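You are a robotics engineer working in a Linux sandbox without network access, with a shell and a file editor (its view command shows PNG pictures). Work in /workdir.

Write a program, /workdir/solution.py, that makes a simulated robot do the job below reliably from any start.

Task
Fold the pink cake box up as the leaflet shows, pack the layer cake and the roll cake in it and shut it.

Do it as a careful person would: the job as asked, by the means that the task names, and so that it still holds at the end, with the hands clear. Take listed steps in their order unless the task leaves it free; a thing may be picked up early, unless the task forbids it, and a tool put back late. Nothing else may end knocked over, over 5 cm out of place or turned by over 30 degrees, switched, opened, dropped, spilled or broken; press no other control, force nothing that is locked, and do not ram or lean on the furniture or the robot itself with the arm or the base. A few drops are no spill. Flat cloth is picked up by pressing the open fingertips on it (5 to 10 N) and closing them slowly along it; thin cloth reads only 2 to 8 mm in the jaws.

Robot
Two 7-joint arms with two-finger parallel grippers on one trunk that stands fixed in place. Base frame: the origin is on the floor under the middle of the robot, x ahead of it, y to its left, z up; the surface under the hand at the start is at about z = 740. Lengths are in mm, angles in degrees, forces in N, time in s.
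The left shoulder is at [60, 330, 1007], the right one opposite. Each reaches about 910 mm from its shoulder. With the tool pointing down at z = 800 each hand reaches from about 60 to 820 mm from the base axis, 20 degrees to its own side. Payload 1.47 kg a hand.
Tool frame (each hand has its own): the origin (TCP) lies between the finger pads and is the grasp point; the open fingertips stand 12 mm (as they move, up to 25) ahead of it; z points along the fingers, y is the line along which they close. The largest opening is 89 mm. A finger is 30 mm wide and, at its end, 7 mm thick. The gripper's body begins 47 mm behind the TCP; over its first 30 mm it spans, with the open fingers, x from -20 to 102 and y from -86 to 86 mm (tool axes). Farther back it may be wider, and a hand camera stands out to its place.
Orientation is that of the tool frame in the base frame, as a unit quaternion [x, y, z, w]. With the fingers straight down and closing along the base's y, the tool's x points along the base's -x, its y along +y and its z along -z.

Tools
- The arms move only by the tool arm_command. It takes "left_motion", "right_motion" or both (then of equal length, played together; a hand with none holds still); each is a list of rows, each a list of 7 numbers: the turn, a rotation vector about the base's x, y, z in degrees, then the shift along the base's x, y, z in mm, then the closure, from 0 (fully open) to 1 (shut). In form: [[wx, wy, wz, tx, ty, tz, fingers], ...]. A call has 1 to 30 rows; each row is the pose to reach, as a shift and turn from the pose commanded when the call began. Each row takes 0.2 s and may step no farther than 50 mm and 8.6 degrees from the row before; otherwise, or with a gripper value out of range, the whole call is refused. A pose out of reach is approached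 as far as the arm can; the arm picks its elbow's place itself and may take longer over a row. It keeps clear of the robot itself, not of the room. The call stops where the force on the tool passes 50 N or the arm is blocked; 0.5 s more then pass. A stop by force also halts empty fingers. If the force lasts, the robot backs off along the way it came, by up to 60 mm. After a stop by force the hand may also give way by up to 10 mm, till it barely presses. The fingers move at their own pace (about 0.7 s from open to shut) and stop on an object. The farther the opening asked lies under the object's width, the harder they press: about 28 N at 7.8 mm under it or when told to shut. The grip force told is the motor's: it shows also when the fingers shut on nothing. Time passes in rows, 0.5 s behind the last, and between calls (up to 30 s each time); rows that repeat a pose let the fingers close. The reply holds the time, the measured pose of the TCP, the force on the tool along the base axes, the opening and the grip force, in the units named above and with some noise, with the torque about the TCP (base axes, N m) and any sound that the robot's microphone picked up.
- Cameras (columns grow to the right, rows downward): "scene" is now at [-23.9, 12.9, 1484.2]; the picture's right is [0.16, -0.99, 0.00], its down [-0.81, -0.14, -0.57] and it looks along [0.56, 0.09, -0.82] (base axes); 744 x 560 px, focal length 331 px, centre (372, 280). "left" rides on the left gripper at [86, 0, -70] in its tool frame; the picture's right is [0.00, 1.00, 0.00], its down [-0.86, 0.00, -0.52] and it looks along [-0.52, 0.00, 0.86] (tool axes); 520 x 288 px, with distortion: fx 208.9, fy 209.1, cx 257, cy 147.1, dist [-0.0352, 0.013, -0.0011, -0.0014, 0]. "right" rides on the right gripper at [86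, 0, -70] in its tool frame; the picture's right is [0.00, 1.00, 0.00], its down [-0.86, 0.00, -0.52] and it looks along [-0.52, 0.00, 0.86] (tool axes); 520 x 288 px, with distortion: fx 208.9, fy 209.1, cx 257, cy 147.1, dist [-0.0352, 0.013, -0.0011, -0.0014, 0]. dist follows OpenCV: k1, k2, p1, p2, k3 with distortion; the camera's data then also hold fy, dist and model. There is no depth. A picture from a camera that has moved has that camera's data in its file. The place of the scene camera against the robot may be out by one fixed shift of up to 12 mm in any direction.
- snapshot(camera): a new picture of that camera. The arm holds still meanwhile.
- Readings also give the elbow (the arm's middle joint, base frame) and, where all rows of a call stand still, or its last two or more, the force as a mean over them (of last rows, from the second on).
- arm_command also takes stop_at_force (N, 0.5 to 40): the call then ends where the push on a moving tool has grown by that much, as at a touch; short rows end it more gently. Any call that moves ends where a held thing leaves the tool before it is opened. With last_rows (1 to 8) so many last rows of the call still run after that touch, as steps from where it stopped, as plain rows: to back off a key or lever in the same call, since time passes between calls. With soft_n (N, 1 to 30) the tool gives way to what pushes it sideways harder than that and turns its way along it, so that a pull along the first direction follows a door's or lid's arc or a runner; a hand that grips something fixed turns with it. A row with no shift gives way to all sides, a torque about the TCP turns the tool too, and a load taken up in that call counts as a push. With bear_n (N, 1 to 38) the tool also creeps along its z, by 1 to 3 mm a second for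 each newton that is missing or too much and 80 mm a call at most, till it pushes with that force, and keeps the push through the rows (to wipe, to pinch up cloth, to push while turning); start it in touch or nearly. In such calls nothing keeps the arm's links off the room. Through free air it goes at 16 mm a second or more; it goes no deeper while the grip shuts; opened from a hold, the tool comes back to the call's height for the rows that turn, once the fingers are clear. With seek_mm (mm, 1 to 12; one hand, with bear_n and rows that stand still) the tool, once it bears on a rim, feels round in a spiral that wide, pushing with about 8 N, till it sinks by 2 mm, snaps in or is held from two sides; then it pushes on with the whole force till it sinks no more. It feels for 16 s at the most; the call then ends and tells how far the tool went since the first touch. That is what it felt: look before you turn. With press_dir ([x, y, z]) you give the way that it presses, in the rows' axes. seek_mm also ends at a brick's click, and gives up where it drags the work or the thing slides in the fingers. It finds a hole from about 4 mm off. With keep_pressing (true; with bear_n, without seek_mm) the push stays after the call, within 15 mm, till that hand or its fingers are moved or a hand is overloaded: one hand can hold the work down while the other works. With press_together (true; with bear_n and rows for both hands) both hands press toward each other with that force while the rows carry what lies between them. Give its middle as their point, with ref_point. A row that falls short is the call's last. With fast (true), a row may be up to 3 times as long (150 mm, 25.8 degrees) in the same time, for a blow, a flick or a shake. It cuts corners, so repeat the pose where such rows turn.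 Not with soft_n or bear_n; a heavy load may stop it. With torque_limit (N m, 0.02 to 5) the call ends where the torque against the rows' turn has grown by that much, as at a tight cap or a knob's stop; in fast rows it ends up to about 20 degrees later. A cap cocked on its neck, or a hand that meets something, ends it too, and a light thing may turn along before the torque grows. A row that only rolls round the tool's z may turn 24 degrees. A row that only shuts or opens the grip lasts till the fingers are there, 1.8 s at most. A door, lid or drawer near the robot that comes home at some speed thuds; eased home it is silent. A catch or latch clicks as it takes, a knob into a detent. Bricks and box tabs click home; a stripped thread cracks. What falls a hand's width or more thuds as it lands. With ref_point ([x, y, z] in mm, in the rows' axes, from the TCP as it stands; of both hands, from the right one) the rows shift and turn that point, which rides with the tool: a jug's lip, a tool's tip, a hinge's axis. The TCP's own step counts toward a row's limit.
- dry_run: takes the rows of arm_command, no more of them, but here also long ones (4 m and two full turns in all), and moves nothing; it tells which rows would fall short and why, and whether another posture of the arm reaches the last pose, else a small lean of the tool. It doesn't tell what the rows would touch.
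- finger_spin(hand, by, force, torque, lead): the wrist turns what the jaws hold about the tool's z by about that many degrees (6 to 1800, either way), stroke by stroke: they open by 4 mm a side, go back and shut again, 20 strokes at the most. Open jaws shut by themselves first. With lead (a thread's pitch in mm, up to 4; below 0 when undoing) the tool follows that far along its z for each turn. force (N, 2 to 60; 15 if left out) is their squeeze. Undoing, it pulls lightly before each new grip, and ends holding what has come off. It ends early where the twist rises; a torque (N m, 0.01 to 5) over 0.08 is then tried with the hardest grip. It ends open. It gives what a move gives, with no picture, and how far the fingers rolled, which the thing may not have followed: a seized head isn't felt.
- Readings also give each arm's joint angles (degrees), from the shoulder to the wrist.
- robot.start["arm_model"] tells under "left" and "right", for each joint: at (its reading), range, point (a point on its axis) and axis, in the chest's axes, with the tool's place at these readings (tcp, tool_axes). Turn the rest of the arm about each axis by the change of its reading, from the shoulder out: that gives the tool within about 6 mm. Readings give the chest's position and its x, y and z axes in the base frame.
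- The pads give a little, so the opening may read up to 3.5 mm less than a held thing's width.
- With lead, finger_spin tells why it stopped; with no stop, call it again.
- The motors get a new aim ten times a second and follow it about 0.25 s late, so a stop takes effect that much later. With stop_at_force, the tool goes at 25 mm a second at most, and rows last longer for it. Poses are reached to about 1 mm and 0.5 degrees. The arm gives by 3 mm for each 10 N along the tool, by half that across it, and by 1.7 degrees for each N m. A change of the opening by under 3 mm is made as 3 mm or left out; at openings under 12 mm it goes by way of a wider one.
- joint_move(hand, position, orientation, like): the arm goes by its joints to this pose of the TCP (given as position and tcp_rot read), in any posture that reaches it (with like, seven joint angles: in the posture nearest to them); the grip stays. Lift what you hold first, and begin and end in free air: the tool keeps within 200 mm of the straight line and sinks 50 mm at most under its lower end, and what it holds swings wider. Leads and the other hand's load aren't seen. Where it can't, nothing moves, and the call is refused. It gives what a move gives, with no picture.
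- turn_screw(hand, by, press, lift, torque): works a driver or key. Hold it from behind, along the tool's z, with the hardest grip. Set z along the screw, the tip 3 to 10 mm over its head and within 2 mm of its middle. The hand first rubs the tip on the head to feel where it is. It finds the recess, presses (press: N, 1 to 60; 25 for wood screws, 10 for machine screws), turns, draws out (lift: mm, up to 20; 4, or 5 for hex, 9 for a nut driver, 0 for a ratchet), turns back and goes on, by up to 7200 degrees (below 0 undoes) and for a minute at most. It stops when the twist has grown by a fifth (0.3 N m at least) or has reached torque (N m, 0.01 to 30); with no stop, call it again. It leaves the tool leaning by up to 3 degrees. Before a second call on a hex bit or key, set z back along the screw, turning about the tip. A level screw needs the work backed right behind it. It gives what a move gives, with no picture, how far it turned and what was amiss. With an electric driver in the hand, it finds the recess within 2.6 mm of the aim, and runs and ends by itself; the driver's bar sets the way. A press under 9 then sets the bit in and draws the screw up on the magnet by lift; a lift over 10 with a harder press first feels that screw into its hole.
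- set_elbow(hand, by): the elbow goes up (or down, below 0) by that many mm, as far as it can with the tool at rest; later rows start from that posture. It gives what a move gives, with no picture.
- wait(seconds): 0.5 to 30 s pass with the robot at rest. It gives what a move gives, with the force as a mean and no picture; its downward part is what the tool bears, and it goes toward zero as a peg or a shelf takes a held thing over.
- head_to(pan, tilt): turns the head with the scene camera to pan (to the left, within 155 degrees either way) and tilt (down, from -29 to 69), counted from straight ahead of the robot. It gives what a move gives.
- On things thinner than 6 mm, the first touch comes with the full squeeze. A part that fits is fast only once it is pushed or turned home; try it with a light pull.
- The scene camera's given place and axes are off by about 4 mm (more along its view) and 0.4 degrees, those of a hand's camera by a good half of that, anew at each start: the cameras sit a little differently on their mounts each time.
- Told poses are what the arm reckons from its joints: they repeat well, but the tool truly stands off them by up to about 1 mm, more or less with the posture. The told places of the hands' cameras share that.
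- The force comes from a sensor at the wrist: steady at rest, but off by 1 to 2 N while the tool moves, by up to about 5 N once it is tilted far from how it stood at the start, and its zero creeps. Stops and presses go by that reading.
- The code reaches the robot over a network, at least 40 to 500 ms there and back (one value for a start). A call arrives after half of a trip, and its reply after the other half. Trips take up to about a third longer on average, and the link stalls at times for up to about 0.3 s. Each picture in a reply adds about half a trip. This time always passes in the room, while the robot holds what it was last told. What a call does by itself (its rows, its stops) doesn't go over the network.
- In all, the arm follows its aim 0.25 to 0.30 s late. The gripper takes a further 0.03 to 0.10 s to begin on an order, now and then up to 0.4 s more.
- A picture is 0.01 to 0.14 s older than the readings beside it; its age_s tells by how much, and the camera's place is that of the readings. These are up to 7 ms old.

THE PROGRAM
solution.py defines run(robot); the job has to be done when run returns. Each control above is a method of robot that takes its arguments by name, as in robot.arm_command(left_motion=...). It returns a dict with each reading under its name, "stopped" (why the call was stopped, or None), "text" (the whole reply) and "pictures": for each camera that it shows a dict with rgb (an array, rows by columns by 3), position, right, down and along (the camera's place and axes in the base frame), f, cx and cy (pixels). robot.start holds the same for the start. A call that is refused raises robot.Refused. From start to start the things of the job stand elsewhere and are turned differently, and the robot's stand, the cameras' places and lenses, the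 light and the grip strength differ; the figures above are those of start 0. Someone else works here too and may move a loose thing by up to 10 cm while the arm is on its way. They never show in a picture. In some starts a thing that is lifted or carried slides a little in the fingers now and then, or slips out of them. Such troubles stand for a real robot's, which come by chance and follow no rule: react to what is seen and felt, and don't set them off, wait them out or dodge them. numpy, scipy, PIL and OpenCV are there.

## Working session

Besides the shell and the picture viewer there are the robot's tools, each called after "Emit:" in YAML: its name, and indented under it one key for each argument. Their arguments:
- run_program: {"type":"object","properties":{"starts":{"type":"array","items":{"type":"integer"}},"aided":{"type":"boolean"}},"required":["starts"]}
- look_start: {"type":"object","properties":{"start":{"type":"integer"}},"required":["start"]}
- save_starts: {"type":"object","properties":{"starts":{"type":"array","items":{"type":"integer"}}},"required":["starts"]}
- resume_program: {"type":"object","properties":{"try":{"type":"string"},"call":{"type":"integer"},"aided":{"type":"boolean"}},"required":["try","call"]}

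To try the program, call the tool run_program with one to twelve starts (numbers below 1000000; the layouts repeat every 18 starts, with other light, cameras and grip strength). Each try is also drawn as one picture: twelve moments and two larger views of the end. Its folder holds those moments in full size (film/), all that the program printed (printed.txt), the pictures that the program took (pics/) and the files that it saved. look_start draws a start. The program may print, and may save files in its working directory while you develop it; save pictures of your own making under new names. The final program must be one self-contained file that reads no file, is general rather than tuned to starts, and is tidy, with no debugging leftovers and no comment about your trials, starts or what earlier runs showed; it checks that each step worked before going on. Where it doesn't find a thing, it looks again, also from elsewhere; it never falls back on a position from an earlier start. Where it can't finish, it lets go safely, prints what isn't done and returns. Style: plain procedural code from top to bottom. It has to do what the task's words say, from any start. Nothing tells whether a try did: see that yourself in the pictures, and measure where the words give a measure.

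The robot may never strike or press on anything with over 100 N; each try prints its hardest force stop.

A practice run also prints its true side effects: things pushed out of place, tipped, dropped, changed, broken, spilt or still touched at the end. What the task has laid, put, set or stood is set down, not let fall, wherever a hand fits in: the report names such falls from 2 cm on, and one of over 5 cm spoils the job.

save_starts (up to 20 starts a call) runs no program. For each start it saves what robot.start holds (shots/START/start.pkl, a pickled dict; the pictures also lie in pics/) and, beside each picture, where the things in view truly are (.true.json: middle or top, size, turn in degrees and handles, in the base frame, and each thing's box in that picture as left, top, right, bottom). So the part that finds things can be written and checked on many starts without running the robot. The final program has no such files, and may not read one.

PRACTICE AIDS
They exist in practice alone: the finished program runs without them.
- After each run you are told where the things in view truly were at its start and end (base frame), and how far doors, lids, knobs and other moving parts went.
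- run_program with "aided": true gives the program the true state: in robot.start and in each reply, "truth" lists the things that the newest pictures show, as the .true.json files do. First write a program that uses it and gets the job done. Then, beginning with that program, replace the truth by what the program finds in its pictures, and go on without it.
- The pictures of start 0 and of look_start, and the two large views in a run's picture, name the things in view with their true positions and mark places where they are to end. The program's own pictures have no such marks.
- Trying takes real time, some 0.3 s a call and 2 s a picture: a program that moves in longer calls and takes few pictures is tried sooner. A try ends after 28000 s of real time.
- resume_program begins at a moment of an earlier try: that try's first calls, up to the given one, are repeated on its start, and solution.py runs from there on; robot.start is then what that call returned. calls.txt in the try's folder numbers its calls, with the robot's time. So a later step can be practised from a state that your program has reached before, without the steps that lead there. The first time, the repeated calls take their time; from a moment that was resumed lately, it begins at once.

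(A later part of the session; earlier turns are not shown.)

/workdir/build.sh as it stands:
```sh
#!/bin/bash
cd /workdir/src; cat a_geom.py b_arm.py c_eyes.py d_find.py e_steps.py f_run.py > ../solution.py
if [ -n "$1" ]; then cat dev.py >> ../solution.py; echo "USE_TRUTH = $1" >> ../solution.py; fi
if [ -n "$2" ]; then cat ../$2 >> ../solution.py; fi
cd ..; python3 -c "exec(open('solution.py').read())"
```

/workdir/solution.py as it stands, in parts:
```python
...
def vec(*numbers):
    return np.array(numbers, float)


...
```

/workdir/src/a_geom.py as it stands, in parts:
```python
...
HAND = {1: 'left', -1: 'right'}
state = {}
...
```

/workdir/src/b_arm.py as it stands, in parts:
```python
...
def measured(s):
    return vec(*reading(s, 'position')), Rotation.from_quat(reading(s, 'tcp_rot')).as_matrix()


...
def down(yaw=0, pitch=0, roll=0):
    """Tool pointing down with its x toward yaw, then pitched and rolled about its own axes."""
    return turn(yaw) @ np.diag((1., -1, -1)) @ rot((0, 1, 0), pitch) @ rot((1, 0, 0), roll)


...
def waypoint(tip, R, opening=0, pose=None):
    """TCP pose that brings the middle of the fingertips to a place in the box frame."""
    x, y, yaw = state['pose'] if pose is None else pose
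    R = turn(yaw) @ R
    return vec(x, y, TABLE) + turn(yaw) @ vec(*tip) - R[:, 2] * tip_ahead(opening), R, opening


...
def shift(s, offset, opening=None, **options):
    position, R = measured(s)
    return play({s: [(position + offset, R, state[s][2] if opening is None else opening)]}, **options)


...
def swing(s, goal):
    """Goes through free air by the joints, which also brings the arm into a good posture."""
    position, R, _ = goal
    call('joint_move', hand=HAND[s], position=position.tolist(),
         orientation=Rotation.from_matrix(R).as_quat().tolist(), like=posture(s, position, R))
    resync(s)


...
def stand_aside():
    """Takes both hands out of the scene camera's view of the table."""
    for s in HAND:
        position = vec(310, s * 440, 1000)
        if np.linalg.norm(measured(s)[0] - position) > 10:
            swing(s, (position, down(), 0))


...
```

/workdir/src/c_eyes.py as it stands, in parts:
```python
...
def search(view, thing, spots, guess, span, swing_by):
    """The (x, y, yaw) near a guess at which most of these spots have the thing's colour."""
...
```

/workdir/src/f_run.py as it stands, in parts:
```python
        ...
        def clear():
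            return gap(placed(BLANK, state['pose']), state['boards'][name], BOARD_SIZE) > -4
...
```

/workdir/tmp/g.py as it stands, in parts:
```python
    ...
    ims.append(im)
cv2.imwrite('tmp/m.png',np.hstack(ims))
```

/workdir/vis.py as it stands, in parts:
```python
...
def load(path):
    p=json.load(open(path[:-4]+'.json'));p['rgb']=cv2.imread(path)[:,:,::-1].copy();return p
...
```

Emit:
run_program:
  starts: [9,7,2]
  aided: true

```text
start 9: the program ran to its end; ended at 182 s after 109 calls; force stops 0; side effects: none; picture: runs/047_start9/film.png
truly, at the start (base frame, mm): pink cake box middle [377.0, 116.0, 741.0], turned -81.0 degrees; layer cake middle [523.0, 374.0, 769.0], turned 102.0 degrees; pink cake box inside top [381.0, 117.0, 742.0], turned -81.0 degrees; roll cake middle [607.0, -270.0, 769.0], turned 150.0 degrees; pink cake box left back ear middle [448.0, 250.0, 741.0], turned to 0.0 degrees (shut 90.0, open 0.0); pink cake box left lid wing middle [544.0, 253.0, 741.0], turned to 0.0 degrees (shut 90.0, open 0.0); pink cake box left wall top middle [353.0, 270.0, 741.0], turned to 0.0 degrees (shut 90.0, open 0.0); black work board middle [523.0, 374.0, 746.0], turned 102.0 degrees; pink cake box left outer wall middle [358.0, 239.0, 741.0], turned to 0.0 degrees (shut 90.0, open 0.0); pink cake box left inner wall middle [348.0, 301.0, 741.0], turned to 0.0 degrees (shut 90.0, open 0.0); pink cake box back wall middle [469.0, 130.0, 741.0], turned to -0.0 degrees (shut 90.0, open 0.0); pink cake box lid middle [559.0, 145.0, 741.0], turned to 0.0 degrees (shut 90.0, open 0.0); pink cake box left front ear middle [268.0, 222.0, 741.0], turned to -0.0 degrees (shut 90.0, open 0.0); pink cake box tuck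 flap middle [646.0, 159.0, 741.0], turned to -0.0 degrees (shut 90.0, open 0.0); pink cake box right inner wall middle [407.0, -69.0, 741.0], turned to 0.0 degrees (shut 90.0, open 0.0); pink cake box right wall top middle [402.0, -38.0, 741.0], turned to 0.0 degrees (shut 90.0, open 0.0)
truly, at the end (base frame, mm): pink cake box middle [343.0, 102.0, 741.0], turned -80.0 degrees; layer cake middle [523.0, 374.0, 769.0], turned 102.0 degrees; pink cake box inside top [347.0, 103.0, 742.0], turned -80.0 degrees; roll cake middle [607.0, -270.0, 769.0], turned 150.0 degrees; pink cake box left inner wall middle [310.0, 287.0, 741.0], turned to 0.0 degrees (shut 90.0, open 0.0); pink cake box left wall top middle [316.0, 256.0, 741.0], turned to 0.0 degrees (shut 90.0, open 0.0); pink cake box right inner wall middle [375.0, -82.0, 741.0], turned to -0.0 degrees (shut 90.0, open 0.0); pink cake box left outer wall middle [321.0, 225.0, 741.0], turned to 0.0 degrees (shut 90.0, open 0.0); pink cake box right wall top middle [370.0, -52.0, 741.0], turned to -0.0 degrees (shut 90.0, open 0.0); pink cake box right front ear middle [274.0, -33.0, 741.0], turned to 0.0 degrees (shut 90.0, open 0.0); pink cake box left back ear middle [411.0, 238.0, 741.0], turned to 0.0 degrees (shut 90.0, open 0.0); pink cake box right outer wall middle [365.0, -21.0, 741.0], turned to 0.1 degrees (shut 90.0, open 0.0); pink cake box left front ear middle [232.0, 206.0, 741.0], turned to 0.0 degrees (shut 90.0, open 0.0); black work board middle [523.0, 374.0, 746.0], turned 102.0 degrees; pink cake box right back ear middle [454.0, -2.0, 741.0], turned to 0.0 degrees (shut 90.0, open 0.0); pink cake box left lid wing middle [507.0, 242.0, 741.0], turned to 0.2 degrees (shut 90.0, open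 0.0)
truly, parts that move: pink cake box left back ear turns from 90 (shut) to 0 (open) degrees: 0 at the start, 0 to 0 on the way, 0 at the end; pink cake box left lid wing turns from 90 (shut) to 0 (open) degrees: 0 at the start, 0 to 0.2 on the way, 0.2 at the end; pink cake box left wall top turns from 90 (shut) to 0 (open) degrees: 0 at the start, 0 to 0 on the way, 0 at the end; pink cake box left outer wall turns from 90 (shut) to 0 (open) degrees: 0 at the start, 0 to 0.1 on the way, 0 at the end; pink cake box left inner wall turns from 90 (shut) to 0 (open) degrees: 0 at the start, 0 to 0 on the way, 0 at the end; pink cake box back wall turns from 90 (shut) to 0 (open) degrees: -0 at the start, -0 to 0.1 on the way, 0 at the end; pink cake box lid turns from 90 (shut) to 0 (open) degrees: 0 at the start, 0 to 0 on the way, -0 at the end; pink cake box left front ear turns from 90 (shut) to 0 (open) degrees: -0 at the start, -0 to -0 on the way, 0 at the end
   7 find the things [377. 116.   9.] err [-4.   3.1  0.2] 
     survey [-0.1  0.  -0.1] edge 248.5 corr [ 8.9  0.8 -9.1 -0.4]
  27 measure the blank [377. 116.   9.] err [ 0.2  0.  -0.1] 
      scene layer [523. 374. 752. 102.] err [-0.5 -3.   0.  -1.5]
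      scene roll  [ 607. -270.  752.  150.] err [-4.5  3.9  0.   0.5]
  44 drag the blank to  [342.  80.  10.] err [-0.3  0.4 -0.6] 
   [text] raise the front wall arm_command time_s: 55.4 | left_position: [383.3, 130.5, 767.3] | left_tcp_rot: [0.99, 0.078, -0.075, 0.093] | left_force: [-6.8, 2.8, 22.0] | left_moment: [0.06, 0.04, 0.0] | left_gripper_width: 0.0 | left_gripper_force: 18
Trouble while trying to raise the front wall: a hand fell short of its pose
  72 raise the front wa [342.  87.  10.] err [-0.1  0.3 -0.4] front=nan/-1
   [text] raise the front wall arm_command time_s: 83.4 | left_position: [384.2, 137.2, 767.4] | left_tcp_rot: [0.99, 0.084, -0.073, 0.09] | left_force: [-5.3, 2.7, 20.2] | left_moment: [0.08, -0.04, 0.01] | left_gripper_width: 0.0 | left_gripper_force: 1
Trouble while trying to raise the front wall: a hand fell short of its pose
 100 raise the front wa [342.  95.  10.] err [-0.1  0.5 -0.4] front=nan/-1
   [text] raise the front wall arm_command time_s: 111.7 | left_position: [384.3, 144.5, 767.4] | left_tcp_rot: [0.99, 0.079, -0.077, 0.089] | left_force: [-6.2, 2.5, 20.8] | left_moment: [0.11, 0.02, 0.01] | left_gripper_width: 0.0 | left_gripper_force: 
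Trouble while trying to raise the front wall: a hand fell short of its pose
 129 raise the front wa [343. 102.  10.] err [-3.4 -0.6 -0.2] front=nan/83
Trouble while trying to lift the lid: the right hand does not hold the front wall
 145 lift the lid [343. 102.  10.] err [-43.9  -6.4  -1.2] back=nan/14 lid=nan/0
Trouble while trying to lift the lid: the right hand does not hold the front wall
 161 lift the lid [343. 102.  10.] err [-41.4  -6.9  -0.2] back=nan/14 lid=nan/-1
Trouble while trying to lift the lid: the right hand does not hold the front wall
 177 lift the lid [343. 102.  10.] err [-44.8  -8.   -0.2] back=nan/18 lid=nan/-4
Not done: could not lift the lid (it did not work in 3 tries); the steps after it are left undone.

start 7: the program ran to its end; ended at 609 s after 237 calls; force stops 0; side effects: none; picture: runs/047_start7/film.png
truly, at the start (base frame, mm): pink cake box middle [517.0, -22.0, 741.0], turned -125.0 degrees; layer cake middle [707.0, 318.0, 769.0], turned -7.0 degrees; pink cake box inside top [521.0, -24.0, 742.0], turned -125.0 degrees; roll cake middle [695.0, -264.0, 771.0], turned -152.0 degrees; bread plate middle [520.0, -1050.0, 795.0], turned 0.0 degrees; noodle dough middle [749.0, -1021.0, 799.0], turned 0.0 degrees; dough plate middle [750.0, -1020.0, 795.0], turned 0.0 degrees
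truly, at the end (base frame, mm): pink cake box middle [441.0, -1.0, 741.0], turned -91.0 degrees; layer cake middle [472.0, -10.0, 759.0], turned -91.0 degrees; pink cake box inside top [445.0, -1.0, 742.0], turned -91.0 degrees; roll cake middle [698.0, -273.0, 769.0], turned -153.0 degrees; pink cake box right lid wing middle [496.0, -88.0, 866.0], turned to 93.8 degrees (shut 90.0, open 0.0); pink cake box left lid wing middle [499.0, 85.0, 866.0], turned to 90.8 degrees (shut 90.0, open 0.0); pink cake box left wall top middle [443.0, 92.0, 799.0], turned to 82.1 degrees (shut 90.0, open 0.0); pink cake box right wall top middle [440.0, -95.0, 799.0], turned to 82.9 degrees (shut 90.0, open 0.0); pink cake box right outer wall middle [440.0, -97.0, 770.0], turned to 89.6 degrees (shut 90.0, open 0.0); pink cake box left inner wall middle [443.0, 90.0, 771.0], turned to 97.2 degrees (shut 90.0, open 0.0); pink cake box tuck flap middle [510.0, -2.0, 942.0], turned to 46.3 degrees (shut 90.0, open 0.0); pink cake box right inner wall middle [440.0, -92.0, 771.0], turned to 96.3 degrees (shut 90.0, open 0.0); pink cake box right back ear middle [478.0, -95.0, 771.0], turned to 89.9 degrees (shut 90.0, open 0.0); pink cake box left back ear middle [481.0, 92.0, 771.0], turned to 89.9 degrees (shut 90.0, open 0.0); pink cake box left front ear middle [408.0, 93.0, 768.0], turned to 89.6 degrees (shut 90.0, open 0.0); pink cake box lid middle [519.0, -3.0, 861.0], turned to -1.5 degrees (shut 90.0, open 0.0)
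truly, parts that move: pink cake box right inner wall turns from 90 (shut) to 0 (open) degrees: -0 at the start, -0 to 105.4 on the way, 96.3 at the end; pink cake box right wall top turns from 90 (shut) to 0 (open) degrees: -0 at the start, -0.2 to 102.8 on the way, 82.9 at the end; pink cake box right back ear turns from 90 (shut) to 0 (open) degrees: 0 at the start, -3.2 to 164.1 on the way, 89.9 at the end; pink cake box right outer wall turns from 90 (shut) to 0 (open) degrees: 0.1 at the start, 0 to 91 on the way, 89.6 at the end; pink cake box back wall turns from 90 (shut) to 0 (open) degrees: 0 at the start, -1.6 to 91.4 on the way, 84.2 at the end; pink cake box front wall turns from 90 (shut) to 0 (open) degrees: 0 at the start, 0 to 144.7 on the way, 90.2 at the end; pink cake box left outer wall turns from 90 (shut) to 0 (open) degrees: -0 at the start, -0.7 to 90.9 on the way, 89.6 at the end; pink cake box left back ear turns from 90 (shut) to 0 (open) degrees: -0 at the start, -1.2 to 163.5 on the way, 89.9 at the end
   9 find the things [517. -22. -35.] err [-20.5  -2.8   0.2] 
     survey [ 1.5 -0.4  0.4] edge 351.0 corr [ 9.9  4.2 17.9 -0.2]
  28 measure the blank [517. -22. -35.] err [1.3 0.3 0.4] 
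      scene layer [707. 318. 752.  -7.] err [ 8.   2.   0.  -1.2]
      scene roll  [ 695. -264.  752. -152.] err [ 1.5 -3.9  0.  -0.9]
      scene roll  [ 721. -316.  752. -153.] err [-0.6 -3.4  0.  -2.1]
  64 push the board off [518. -22. -35.] err [ 1.2 -1.5  0.3] 
  76 drag the blank to  [453. -13. -35.] err [ 0.3 -1.   0. ] 
 120 raise the front wa [454. -14. -35.] err [ 0.3 -1.7  0.3] front=86/83
 151 lift the lid [351.   2.  -2.] err [0.9 1.  0.1] back=nan/36 lid=nan/2
 164 move the box off t [423.  -2.   0.] err [ 1.1  0.5 -0.4] back=nan/32
 215 raise the back wal [423.  -2.   0.] err [ 0.2  0.3 -0.4] back=nan/80 lid=nan/-1
 266 fold the left ears [423.  -2.   0.] err [ 1.1  0.2 -0.4] LFE=98/97 LBE=98/97 back=nan/62 front=nan/68
 316 fold the right ear [424.  -2.   0.] err [ 1.3  1.  -0.2] RFE=98/97 RBE=97/93 back=nan/61 front=nan/68
 328 straighten the fro [423.  -1.   0.] err [1.1 0.5 0. ] front=nan/87 back=nan/63
 384 fold the left wall [423.   0.   0.] err [ 0.7 -1.2  0.4] LO=90/86 LT=81/85 LI=98/95 LFE=90/90 LBE=90/90 back=nan/91
 430 fold the right wal [424.  -1.   0.] err [-0.7 -0.2  0.4] RO=90/86 RT=82/84 RI=97/95 RFE=90/90 RBE=90/90 back=nan/90
 443 move the box back [449.   1.   0.] err [-2.4 -0.2 -0.2] back=nan/89
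 473 fold the tuck flap [446.   0.   0.] err [-1.8  0.4 -0.4] tuck=nan/49 back=nan/87 lid=nan/-1
 503 fold the left wing [444.   0.   0.] err [-1.1 -1.1 -1.1] LW=91/86 back=nan/82 lid=nan/-2
 534 fold the right win [441.  -1.  -1.] err [ 0.  -0.7 -0.1] RW=94/94 back=nan/82 lid=nan/-2
 551 push the board bac [441.  -1.  -1.] err [-0.2 -0.7 -0.2] 
      scene layer [707. 318. 752.  -7.] err [ 7.   2.   0.  -1.2]
      left layer [707. 318. 752.  -7.] err [-6.5 -1.8 -9.9 -0.8]
      left layer [707. 318. 752.  -7.] err [-6.  -2.1 -8.6 -0.5]
      left layer [707. 314. 817.  -8.] err [-7.  -4.3 -8.5  1.3]
      left layer [421.  -9. 825. -91.] err [-3.5  7.3 -8.3  0.5]
Not done: could not pack the layer cake (the box is not to be seen); the steps after it are left undone.

start 2: the program ran to its end; ended at 217 s after 111 calls; force stops 2, the hardest at 63 N; side effects: layer board was pushed out of place; picture: runs/047_start2/film.png
truly, at the start (base frame, mm): pink cake box middle [411.0, 98.0, 741.0], turned -60.0 degrees; layer cake middle [604.0, 328.0, 771.0], turned 33.0 degrees; pink cake box inside top [414.0, 100.0, 742.0], turned -60.0 degrees; roll cake middle [608.0, -270.0, 769.0], turned -143.0 degrees; pink cake box left lid wing middle [516.0, 287.0, 741.0], turned to -0.0 degrees (shut 90.0, open 0.0); black work board middle [604.0, 328.0, 748.0], turned 33.0 degrees; pink cake box left back ear middle [428.0, 249.0, 741.0], turned to 0.0 degrees (shut 90.0, open 0.0); pink cake box lid middle [570.0, 191.0, 741.0], turned to -0.1 degrees (shut 90.0, open 0.0); pink cake box tuck flap middle [646.0, 236.0, 741.0], turned to -0.1 degrees (shut 90.0, open 0.0); pink cake box back wall middle [491.0, 145.0, 741.0], turned to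 0.0 degrees (shut 90.0, open 0.0); pink cake box left wall top middle [332.0, 233.0, 741.0], turned to 0.0 degrees (shut 90.0, open 0.0); pink cake box left outer wall middle [348.0, 206.0, 741.0], turned to 0.0 degrees (shut 90.0, open 0.0); pink cake box left inner wall middle [316.0, 259.0, 741.0], turned to 0.0 degrees (shut 90.0, open 0.0); pink cake box right lid wing middle [627.0, 98.0, 741.0], turned to 0.0 degrees (shut 90.0, open 0.0); pink cake box left front ear middle [271.0, 157.0, 741.0], turned to 0.0 degrees (shut 90.0, open 0.0); pink cake box right back ear middle [551.0, 39.0, 741.0], turned to -0.0 degrees (shut 90.0, open 0.0)
truly, at the end (base frame, mm): pink cake box middle [278.0, 36.0, 741.0], turned -58.0 degrees; layer cake middle [548.0, 412.0, 769.0], turned 33.0 degrees; pink cake box inside top [281.0, 39.0, 742.0], turned -58.0 degrees; roll cake middle [608.0, -270.0, 769.0], turned -143.0 degrees; pink cake box right front ear middle [265.0, -115.0, 741.0], turned to 0.0 degrees (shut 90.0, open 0.0); pink cake box left back ear middle [291.0, 188.0, 741.0], turned to 0.3 degrees (shut 90.0, open 0.0); pink cake box left lid wing middle [379.0, 228.0, 741.0], turned to 0.2 degrees (shut 90.0, open 0.0); pink cake box right inner wall middle [377.0, -123.0, 741.0], turned to 0.0 degrees (shut 90.0, open 0.0); pink cake box left inner wall middle [179.0, 195.0, 741.0], turned to -0.0 degrees (shut 90.0, open 0.0); pink cake box right wall top middle [361.0, -96.0, 741.0], turned to 0.0 degrees (shut 90.0, open 0.0); pink cake box left wall top middle [196.0, 169.0, 741.0], turned to -0.0 degrees (shut 90.0, open 0.0); pink cake box right outer wall middle [344.0, -70.0, 741.0], turned to 0.0 degrees (shut 90.0, open 0.0); pink cake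 box left outer wall middle [212.0, 143.0, 741.0], turned to 0.1 degrees (shut 90.0, open 0.0); pink cake box lid middle [434.0, 134.0, 741.0], turned to -0.0 degrees (shut 90.0, open 0.0); pink cake box front wall middle [200.0, -12.0, 741.0], turned to 0.2 degrees (shut 90.0, open 0.0); pink cake box back wall middle [357.0, 85.0, 741.0], turned to 0.0 degrees (shut 90.0, open 0.0)
truly, parts that move: pink cake box left lid wing turns from 90 (shut) to 0 (open) degrees: -0 at the start, -0 to 0.2 on the way, 0.2 at the end; pink cake box left back ear turns from 90 (shut) to 0 (open) degrees: 0 at the start, 0 to 0.3 on the way, 0.3 at the end; pink cake box lid turns from 90 (shut) to 0 (open) degrees: -0.1 at the start, -0.1 to 0 on the way, -0 at the end; pink cake box tuck flap turns from 90 (shut) to 0 (open) degrees: -0.1 at the start, -0.1 to -0 on the way, 0 at the end; pink cake box back wall turns from 90 (shut) to 0 (open) degrees: 0 at the start, 0 to 0.1 on the way, 0 at the end; pink cake box left wall top turns from 90 (shut) to 0 (open) degrees: 0 at the start, 0 to 0 on the way, -0 at the end; pink cake box left outer wall turns from 90 (shut) to 0 (open) degrees: 0 at the start, 0 to 0.2 on the way, 0.1 at the end; pink cake box left inner wall turns from 90 (shut) to 0 (open) degrees: 0 at the start, 0 to 0 on the way, -0 at the end
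 to the edge arm_command time_s: 108.8 | left_position: [147.1, 255.8, 933.7] | left_tcp_rot: [0.961, 0.275, -0.001, 0.002] | left_force: [0.3, 0.0, 0.0] | left_moment: [-0.01, 0.04, -0.01] | left_gripper_width: 0.0 | left_gripper_force:
Trouble while trying to drag the blank to the edge: a hand fell short of its pose
   [stop] drag the blank to the edge stopped in row 3 (left hand): the force on the tool passed its limit at 63 N (the readings are from after the 
The left hand could not move away freely: stopped in row 3 (left hand): the force on the tool passed its limit at 63 N (the readings are from after the stop); the commanded pose is now the measured one
 122 drag the blank to  [265.  50.  32.] err [-1.1  1.6  0.3] 
   [text] raise the front wall arm_command time_s: 135.1 | left_position: [94.6, 10.4, 773.3] | left_tcp_rot: [0.916, 0.267, 0.288, -0.085] | left_force: [1.3, -0.7, -2.0] | left_moment: [0.16, 0.01, 0.11] | left_gripper_width: 0.0 | left_gripper_force: 2
Trouble while trying to raise the front wall: a hand fell short of its pose
 156 raise the front wa [270.  45.  32.] err [-0.9  0.7  0.2] front=0/-11
   [text] raise the front wall arm_command time_s: 169.6 | left_position: [99.6, 3.6, 773.4] | left_tcp_rot: [0.917, 0.263, 0.289, -0.081] | left_force: [1.2, -0.9, -1.6] | left_moment: [0.16, 0.03, 0.12] | left_gripper_width: 0.0 | left_gripper_force: 20
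Trouble while trying to raise the front wall: a hand fell short of its pose
 191 raise the front wa [274.  40.  32.] err [0.1 1.4 0.2] front=0/-11
   [stop] raise the front wall stopped (right hand): the force on the tool passed its limit at 50 N (the readings are from after the stop); t
   [text] raise the front wall arm_command time_s: 201.8 | left_position: [201.5, 33.8, 991.1] | left_tcp_rot: [0.997, -0.048, 0.008, 0.067] | left_force: [0.2, -0.8, 1.7] | left_moment: [0.12, -0.06, -0.03] | left_gripper_width: 0.0 | left_gripper_force:
Trouble while trying to raise the front wall: a hand fell short of its pose
   [stop] raise the front wall stopped in row 3 (left hand): the arm was blocked (arm near the other arm); the commanded pose is now the meas
The right hand could not move away freely: stopped in row 3 (left hand): the arm was blocked (arm near the other arm); the commanded pose is now the measured one
 212 raise the front wa [278.  36.  32.] err [-0.8  1.7 -0.1] front=0/-7
Not done: could not raise the front wall (it did not work in 3 tries); the steps after it are left undone.
```

```bash
cd /workdir && cut -c1-150 runs/047_start2/printed.txt | head -16; cat runs/047_start9/calls.txt | sed -n 24,42p | paste -sd' '; cat > mos.py <<'E'
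import sys,cv2,numpy as np,glob
# mos.py run idx...   (idx = number in the order of pictures taken by the program)
run=sys.argv[1]; ims=[]
files=[f for f in sorted(glob.glob(f'runs/{run}/pics/*.png')) if '/000_' not in f]
for k in sys.argv[2:]:
    f=files[int(k)]; im=cv2.imread(f)
    if 'scene' in f: im=cv2.resize(im[130:400,192:552],(520,390),interpolation=cv2.INTER_CUBIC)
    else: im=np.vstack([im,np.zeros((102,520,3),np.uint8)])
    cv2.putText(im,k+' '+f[-14:-4],(5,18),0,0.5,(0,255,255),1); ims.append(im)
n=3 if len(ims)>4 else 2
while len(ims)%n: ims.append(np.zeros_like(ims[0]))
cv2.imwrite('tmp/m.png',np.vstack([np.hstack(ims[i:i+n]) for i in range(0,len(ims),n)]))
E
python3 mos.py 047_start2 0 1 2 3
```

```text
   9 find the things [411.  98.  30.] err [  2.8 -10.6   0.6] 
     survey [0.5 0.1 0.8] edge 162.2 corr [-4.5 10.1  4.5  0. ]
  31 measure the blank [411.  98.  30.] err [0.5 0.3 0.8] 
      scene layer [604. 328. 753.  33.] err [ 5.   3.5 -1.   0.4]
      scene roll  [ 608. -270.  752. -143.] err [ 3.   0.2  0.  -0.2]
      scene layer [548. 412. 752.  33.] err [1.  3.2 0.  1.5]
  67 push the board off [411.  98.  30.] err [0.9 1.  0.8] 
  83 drag the blank to  [341.  56.  32.] err [ 0.   1.5 -0.4] 
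  97 drag the blank to  [274.  50.  32.] err [-1.3  1.4  0.2] 
   [text] drag the blank to the edge arm_command time_s: 108.8 | left_position: [147.1, 255.8, 933.7] | left_tcp_rot: [0.961, 0.275, -0.001, 0.002] | 
Trouble while trying to drag the blank to the edge: a hand fell short of its pose
   [stop] drag the blank to the edge stopped in row 3 (left hand): the force on the tool passed its limit at 63 N (the readings are from after the 
The left hand could not move away freely: stopped in row 3 (left hand): the force on the tool passed its limit at 63 N (the readings are from after th
 122 drag the blank to  [265.  50.  32.] err [-1.1  1.6  0.3] 
   [text] raise the front wall arm_command time_s: 135.1 | left_position: [94.6, 10.4, 773.3] | left_tcp_rot: [0.916, 0.267, 0.288, -0.085] | left_for
Trouble while trying to raise the front wall: a hand fell short of its pose
24 44.8 s snapshot 25 47.1 s arm_command 26 48.1 s arm_command 27 49.5 s arm_command 28 50.5 s arm_command 29 53.8 s joint_move 30 55.4 s arm_command 31 58.3 s arm_command 32 59.7 s arm_command 33 61.2 s arm_command 34 62.6 s arm_command 35 64.6 s arm_command 36 65.8 s arm_command 37 67.5 s arm_command 38 68.9 s arm_command 39 70.3 s joint_move 40 72.8 s joint_move 41 72.9 s snapshot 42 75.4 s arm_command
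```

View /workdir/tmp/m.png

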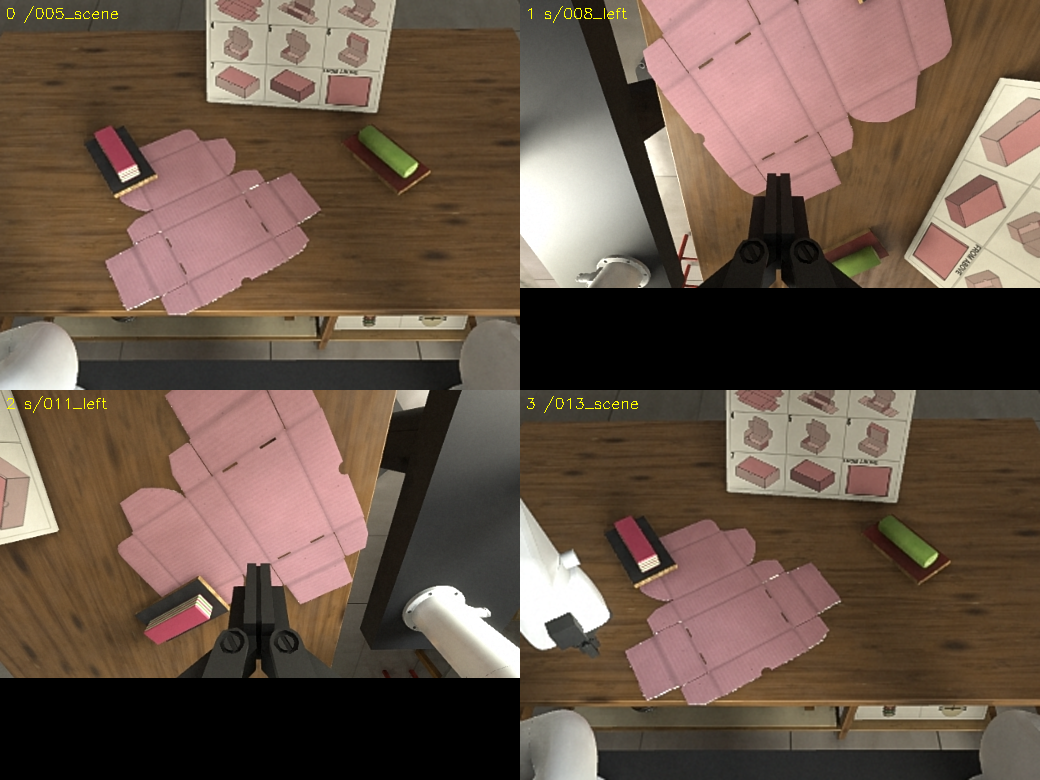

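```bash
cd /workdir && cat > tmp/cast.py <<'E'
import pickle,json,glob
exec(open('/workdir/solution.py').read().split('# ---- practice')[0])
np.set_printoptions(precision=2, suppress=True, linewidth=200)
def ratios(rgb):
    l=np.log(cv2.GaussianBlur(rgb.astype(np.float32),(0,0),0.8)+4); return np.dstack([l[...,0]-l[...,1],l[...,2]-l[...,1]]), l[...,1]
def mode(c,start,r=0.17):
    c=c[::2,::2].reshape(-1,2); m=vec(*start)
    for i in range(4):
        k=np.linalg.norm(c-m,axis=1)<r
        if k.sum()<50: return m*np.nan,0
        m=np.median(c[k],0)
    return m,k.mean()
out={}
for n in range(36):
    st=pickle.load(open(f'shots/{n}/start.pkl','rb'))
    for cam,p in st['pictures'].items():
        c,l=ratios(p['rgb'])
        m,f=mode(c,(0.26,-0.40)); k,g=mode(c,(0.28,0.05),0.12)
        out.setdefault(cam,[]).append([*m,f,*k,g,*(k-m)])
for cam,v in out.items():
    v=np.array(v); print(cam,'table r,b,frac | card r,b,frac | diff'); v[v[:,5]<0.01,3:]=np.nan
    for f in (np.nanmin,np.nanmedian,np.nanmax,np.nanstd): print('  ',f(v,0))
E
python3 tmp/cast.py
```

```text
scene table r,b,frac | card r,b,frac | diff
   [ 0.17 -0.46  0.14  0.24  0.    0.02 -0.01  0.35]
   [ 0.26 -0.36  0.2   0.29  0.07  0.03  0.04  0.42]
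   [ 0.31 -0.22  0.26  0.37  0.16  0.05  0.08  0.48]
   [0.03 0.06 0.03 0.03 0.03 0.01 0.02 0.03]
right table r,b,frac | card r,b,frac | diff
   [ 0.18 -0.46  0.39  0.18 -0.01  0.01 -0.03  0.35]
   [ 0.26 -0.35  0.55  0.28  0.05  0.19  0.01  0.41]
   [ 0.35 -0.21  0.66  0.38  0.14  0.28  0.05  0.48]
   [0.04 0.06 0.07 0.04 0.04 0.09 0.02 0.04]
left table r,b,frac | card r,b,frac | diff
   [ 0.2  -0.46  0.26  0.04 -0.08  0.04 -0.24  0.19]
   [ 0.25 -0.35  0.46  0.25  0.07  0.21  0.02  0.41]
   [ 0.33 -0.22  0.58  0.37  0.13  0.32  0.04  0.47]
   [0.03 0.05 0.09 0.06 0.05 0.08 0.06 0.05]
```

```bash
cd /workdir && python3 - <<'E'
import pickle,glob,cv2,numpy as np
L=pickle.load(open('runs/047_start7/log.pkl','rb'))
files=[f for f in sorted(glob.glob('runs/047_start7/pics/*.png')) if '/000_' not in f]
print(len(L),len(files)); print([(i,l['camera'][0],l['task'][:12]) for i,l in enumerate(L)][9:])
ims=[]
for i in (10,11,13,14,15,17,18,20,22,29):
    im=cv2.imread(files[i])[160:350,272:472]; im=cv2.resize(im,None,fx=1.9,fy=1.9,interpolation=cv2.INTER_CUBIC); cv2.putText(im,'%d %s'%(i,L[i]['task']),(5,18),0,0.5,(0,255,255),1); ims.append(im)
ims+=[ims[0]*0]*2
cv2.imwrite('tmp/m.png',np.vstack([np.hstack(ims[i:i+4]) for i in range(0,12,4)]))
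E
```

```text
31 31
[(9, 's', 'drag the bla'), (10, 's', 'raise the fr'), (11, 's', 'lift the lid'), (12, 's', 'move the box'), (13, 's', 'raise the ba'), (14, 's', 'fold the lef'), (15, 's', 'fold the rig'), (16, 's', 'straighten t'), (17, 's', 'fold the lef'), (18, 's', 'fold the rig'), (19, 's', 'move the box'), (20, 's', 'fold the tuc'), (21, 's', 'fold the lef'), (22, 's', 'fold the rig'), (23, 's', 'push the boa'), (24, 's', 'pack the lay'), (25, 'l', 'pack the lay'), (26, 'l', 'pack the lay'), (27, 'l', 'pack the lay'), (28, 'l', 'pack the lay'), (29, 's', 'pack the lay'), (30, 's', 'pack the lay')]
```

View /workdir/tmp/m.png

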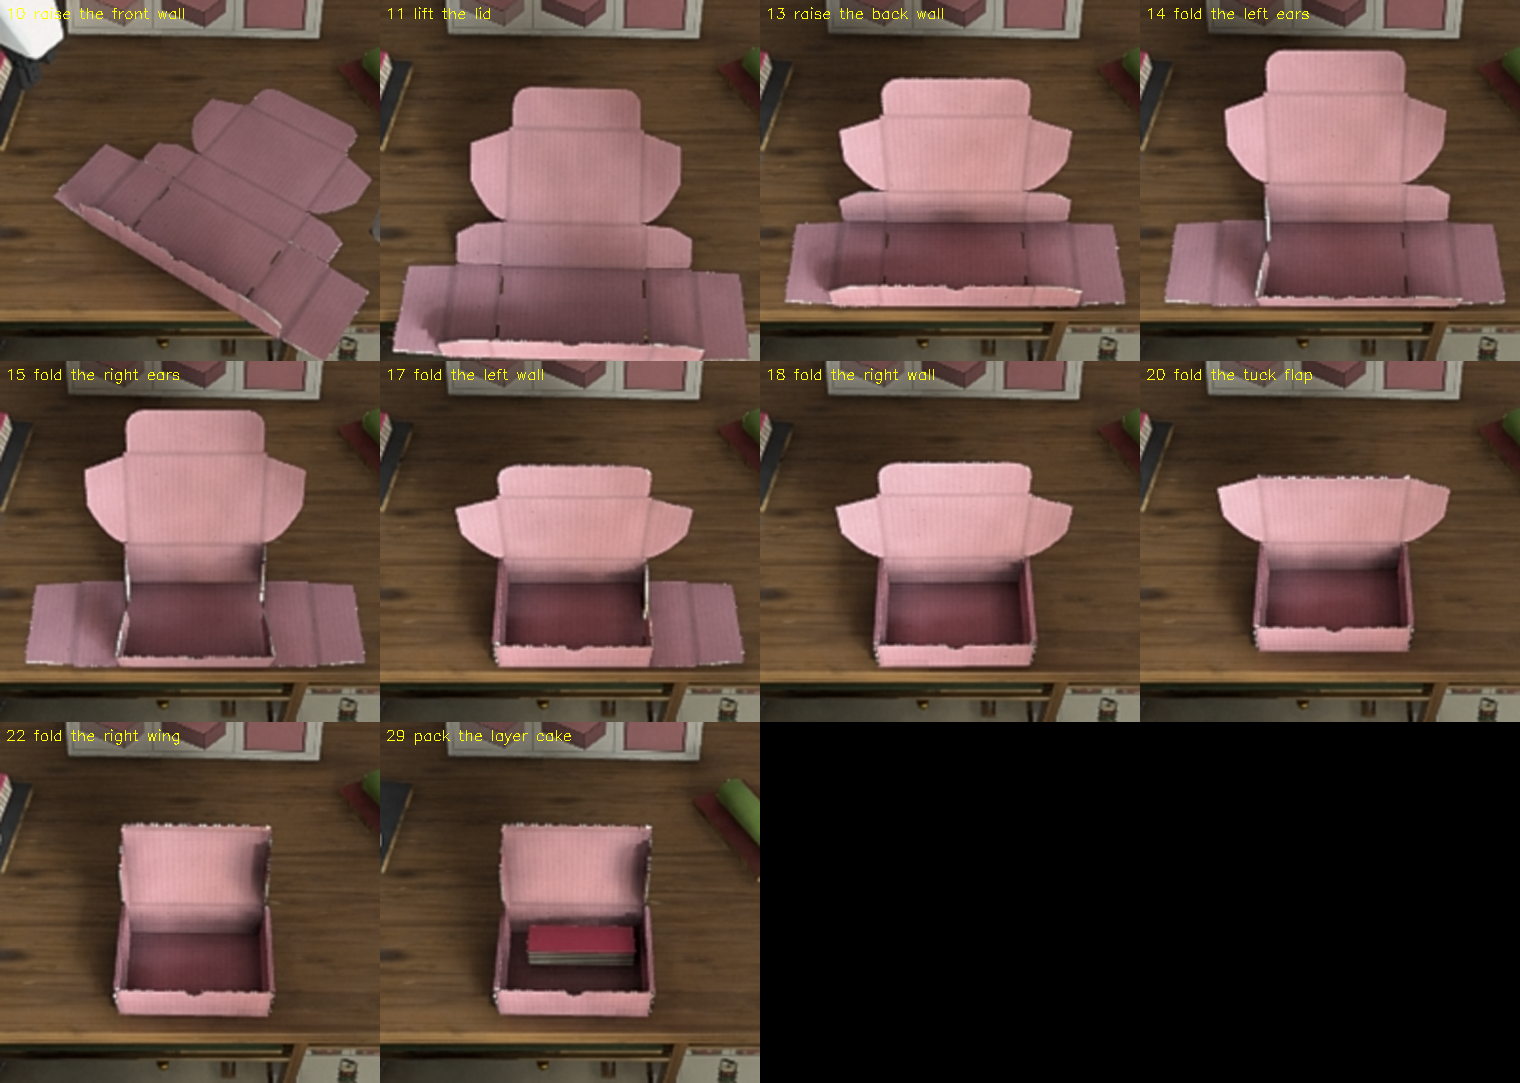

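```bash
cd /workdir && cat > x1.py <<'E'
def run(robot):
    state.clear(); state.update(robot=robot, reading=robot.start, task='x', pose=vec(0,0,0))
    for s in HAND: state[s] = (*measured(s), 89)
    stand_aside()
    first = True
    for yaw in (0, 30):
      for pitch in (25, 35, 42):
        R = down(yaw, pitch)
        swing(-1, waypoint((240, 55, 60), R))
        if first: shift(-1, vec(0,0,0), 0, hold=4)
        out = []
        for x in (190, 200, 210, 220, 230, 240):
            rows = []
            for h in range(20, -31, -2):
                p = waypoint(vec(x, 55, h) + 18 * R[:, 2] - 15.5 * R[:, 0], R)[0]
                rows.append([0, 0, 0, *(p - state[-1][0]).tolist(), 1.0])
            t = robot.dry_run(right_motion=rows)['text']
            if first: print(t[:400]); first = False
            m = re.search(r'rows? (\d+)', t)
            out.append((x, 22 - 2 * int(m.group(1)) if m and 'short' in t else None))
        print(yaw, pitch, out)
E
./build.sh False x1.py
```

```text
(no output)
```

Emit:
run_program:
  starts: [1]

```text
start 1: the program ran to its end; ended at 25 s after 45 calls; force stops 0; side effects: none; picture: runs/048_start1/film.png
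truly, at the start (base frame, mm): pink cake box middle [550.0, -13.0, 741.0], turned -92.0 degrees; layer cake middle [731.0, 365.0, 769.0], turned -19.0 degrees; pink cake box inside top [554.0, -13.0, 742.0], turned -92.0 degrees; roll cake middle [679.0, -310.0, 769.0], turned -159.0 degrees
truly, at the end (base frame, mm): pink cake box middle [550.0, -13.0, 741.0], turned -92.0 degrees; layer cake middle [731.0, 365.0, 769.0], turned -19.0 degrees; pink cake box inside top [554.0, -13.0, 742.0], turned -92.0 degrees; roll cake middle [679.0, -310.0, 769.0], turned -159.0 degrees; pink cake box front wall middle [458.0, -9.0, 741.0], turned to 0.0 degrees (shut 90.0, open 0.0); pink cake box left front ear middle [464.0, 112.0, 741.0], turned to -0.0 degrees (shut 90.0, open 0.0); pink cake box right front ear middle [454.0, -131.0, 741.0], turned to -0.0 degrees (shut 90.0, open 0.0); pink cake box left outer wall middle [555.0, 112.0, 741.0], turned to 0.0 degrees (shut 90.0, open 0.0); pink cake box left wall top middle [556.0, 143.0, 741.0], turned to 0.0 degrees (shut 90.0, open 0.0); pink cake box left inner wall middle [557.0, 174.0, 741.0], turned to 0.0 degrees (shut 90.0, open 0.0); pink cake box right outer wall middle [545.0, -138.0, 741.0], turned to 0.0 degrees (shut 90.0, open 0.0); pink cake box right wall top middle [544.0, -169.0, 741.0], turned to 0.0 degrees (shut 90.0, open 0.0); pink cake box right inner wall middle [542.0, -200.0, 741.0], turned to 0.0 degrees (shut 90.0, open 0.0); pink cake box back wall middle [642.0, -16.0, 741.0], turned to -0.0 degrees (shut 90.0, open 0.0); pink cake box left back ear middle [646.0, 105.0, 741.0], turned to 0.0 degrees (shut 90.0, open 0.0)
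truly, parts that move: pink cake box left front ear turns from 90 (shut) to 0 (open) degrees: -0 at the start, -0 to -0 on the way, -0 at the end; pink cake box left inner wall turns from 90 (shut) to 0 (open) degrees: 0 at the start, 0 to 0 on the way, 0 at the end; pink cake box right inner wall turns from 90 (shut) to 0 (open) degrees: 0 at the start, 0 to 0 on the way, 0 at the end; pink cake box right front ear turns from 90 (shut) to 0 (open) degrees: -0 at the start, -0 to -0 on the way, -0 at the end; pink cake box right wall top turns from 90 (shut) to 0 (open) degrees: 0 at the start, 0 to 0 on the way, 0 at the end; pink cake box front wall turns from 90 (shut) to 0 (open) degrees: 0 at the start, 0 to 0 on the way, 0 at the end; pink cake box left outer wall turns from 90 (shut) to 0 (open) degrees: 0 at the start, 0 to 0 on the way, 0 at the end; pink cake box left wall top turns from 90 (shut) to 0 (open) degrees: 0 at the start, 0 to 0 on the way, 0 at the end
right hand would fall short: row 5, 6, 7, 8, 9, 10, 11, 12, 13, 14, 15, 16, 17, 18, 19, 20, 21, 22, 23, 24, 25, 26 (row 5: the arm would meet the robot's body; short by 4.0 mm and 0.0 degrees; no clear posture reaches the last pose from here)
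0 25 [(190, 12), (200, -8), (210, None), (220, None), (230, None), (240, None)]
0 35 [(190, 14), (200, 0), (210, -16), (220, -24), (230, None), (240, None)]
0 42 [(190, 14), (200, 4), (210, -10), (220, -16), (230, -18), (240, -18)]
30 25 [(190, 12), (200, -10), (210, -26), (220, -30), (230, None), (240, None)]
30 35 [(190, 12), (200, -2), (210, -14), (220, -22), (230, -24), (240, None)]
30 42 [(190, 14), (200, 2), (210, -6), (220, -16), (230, -16), (240, -18)]
```

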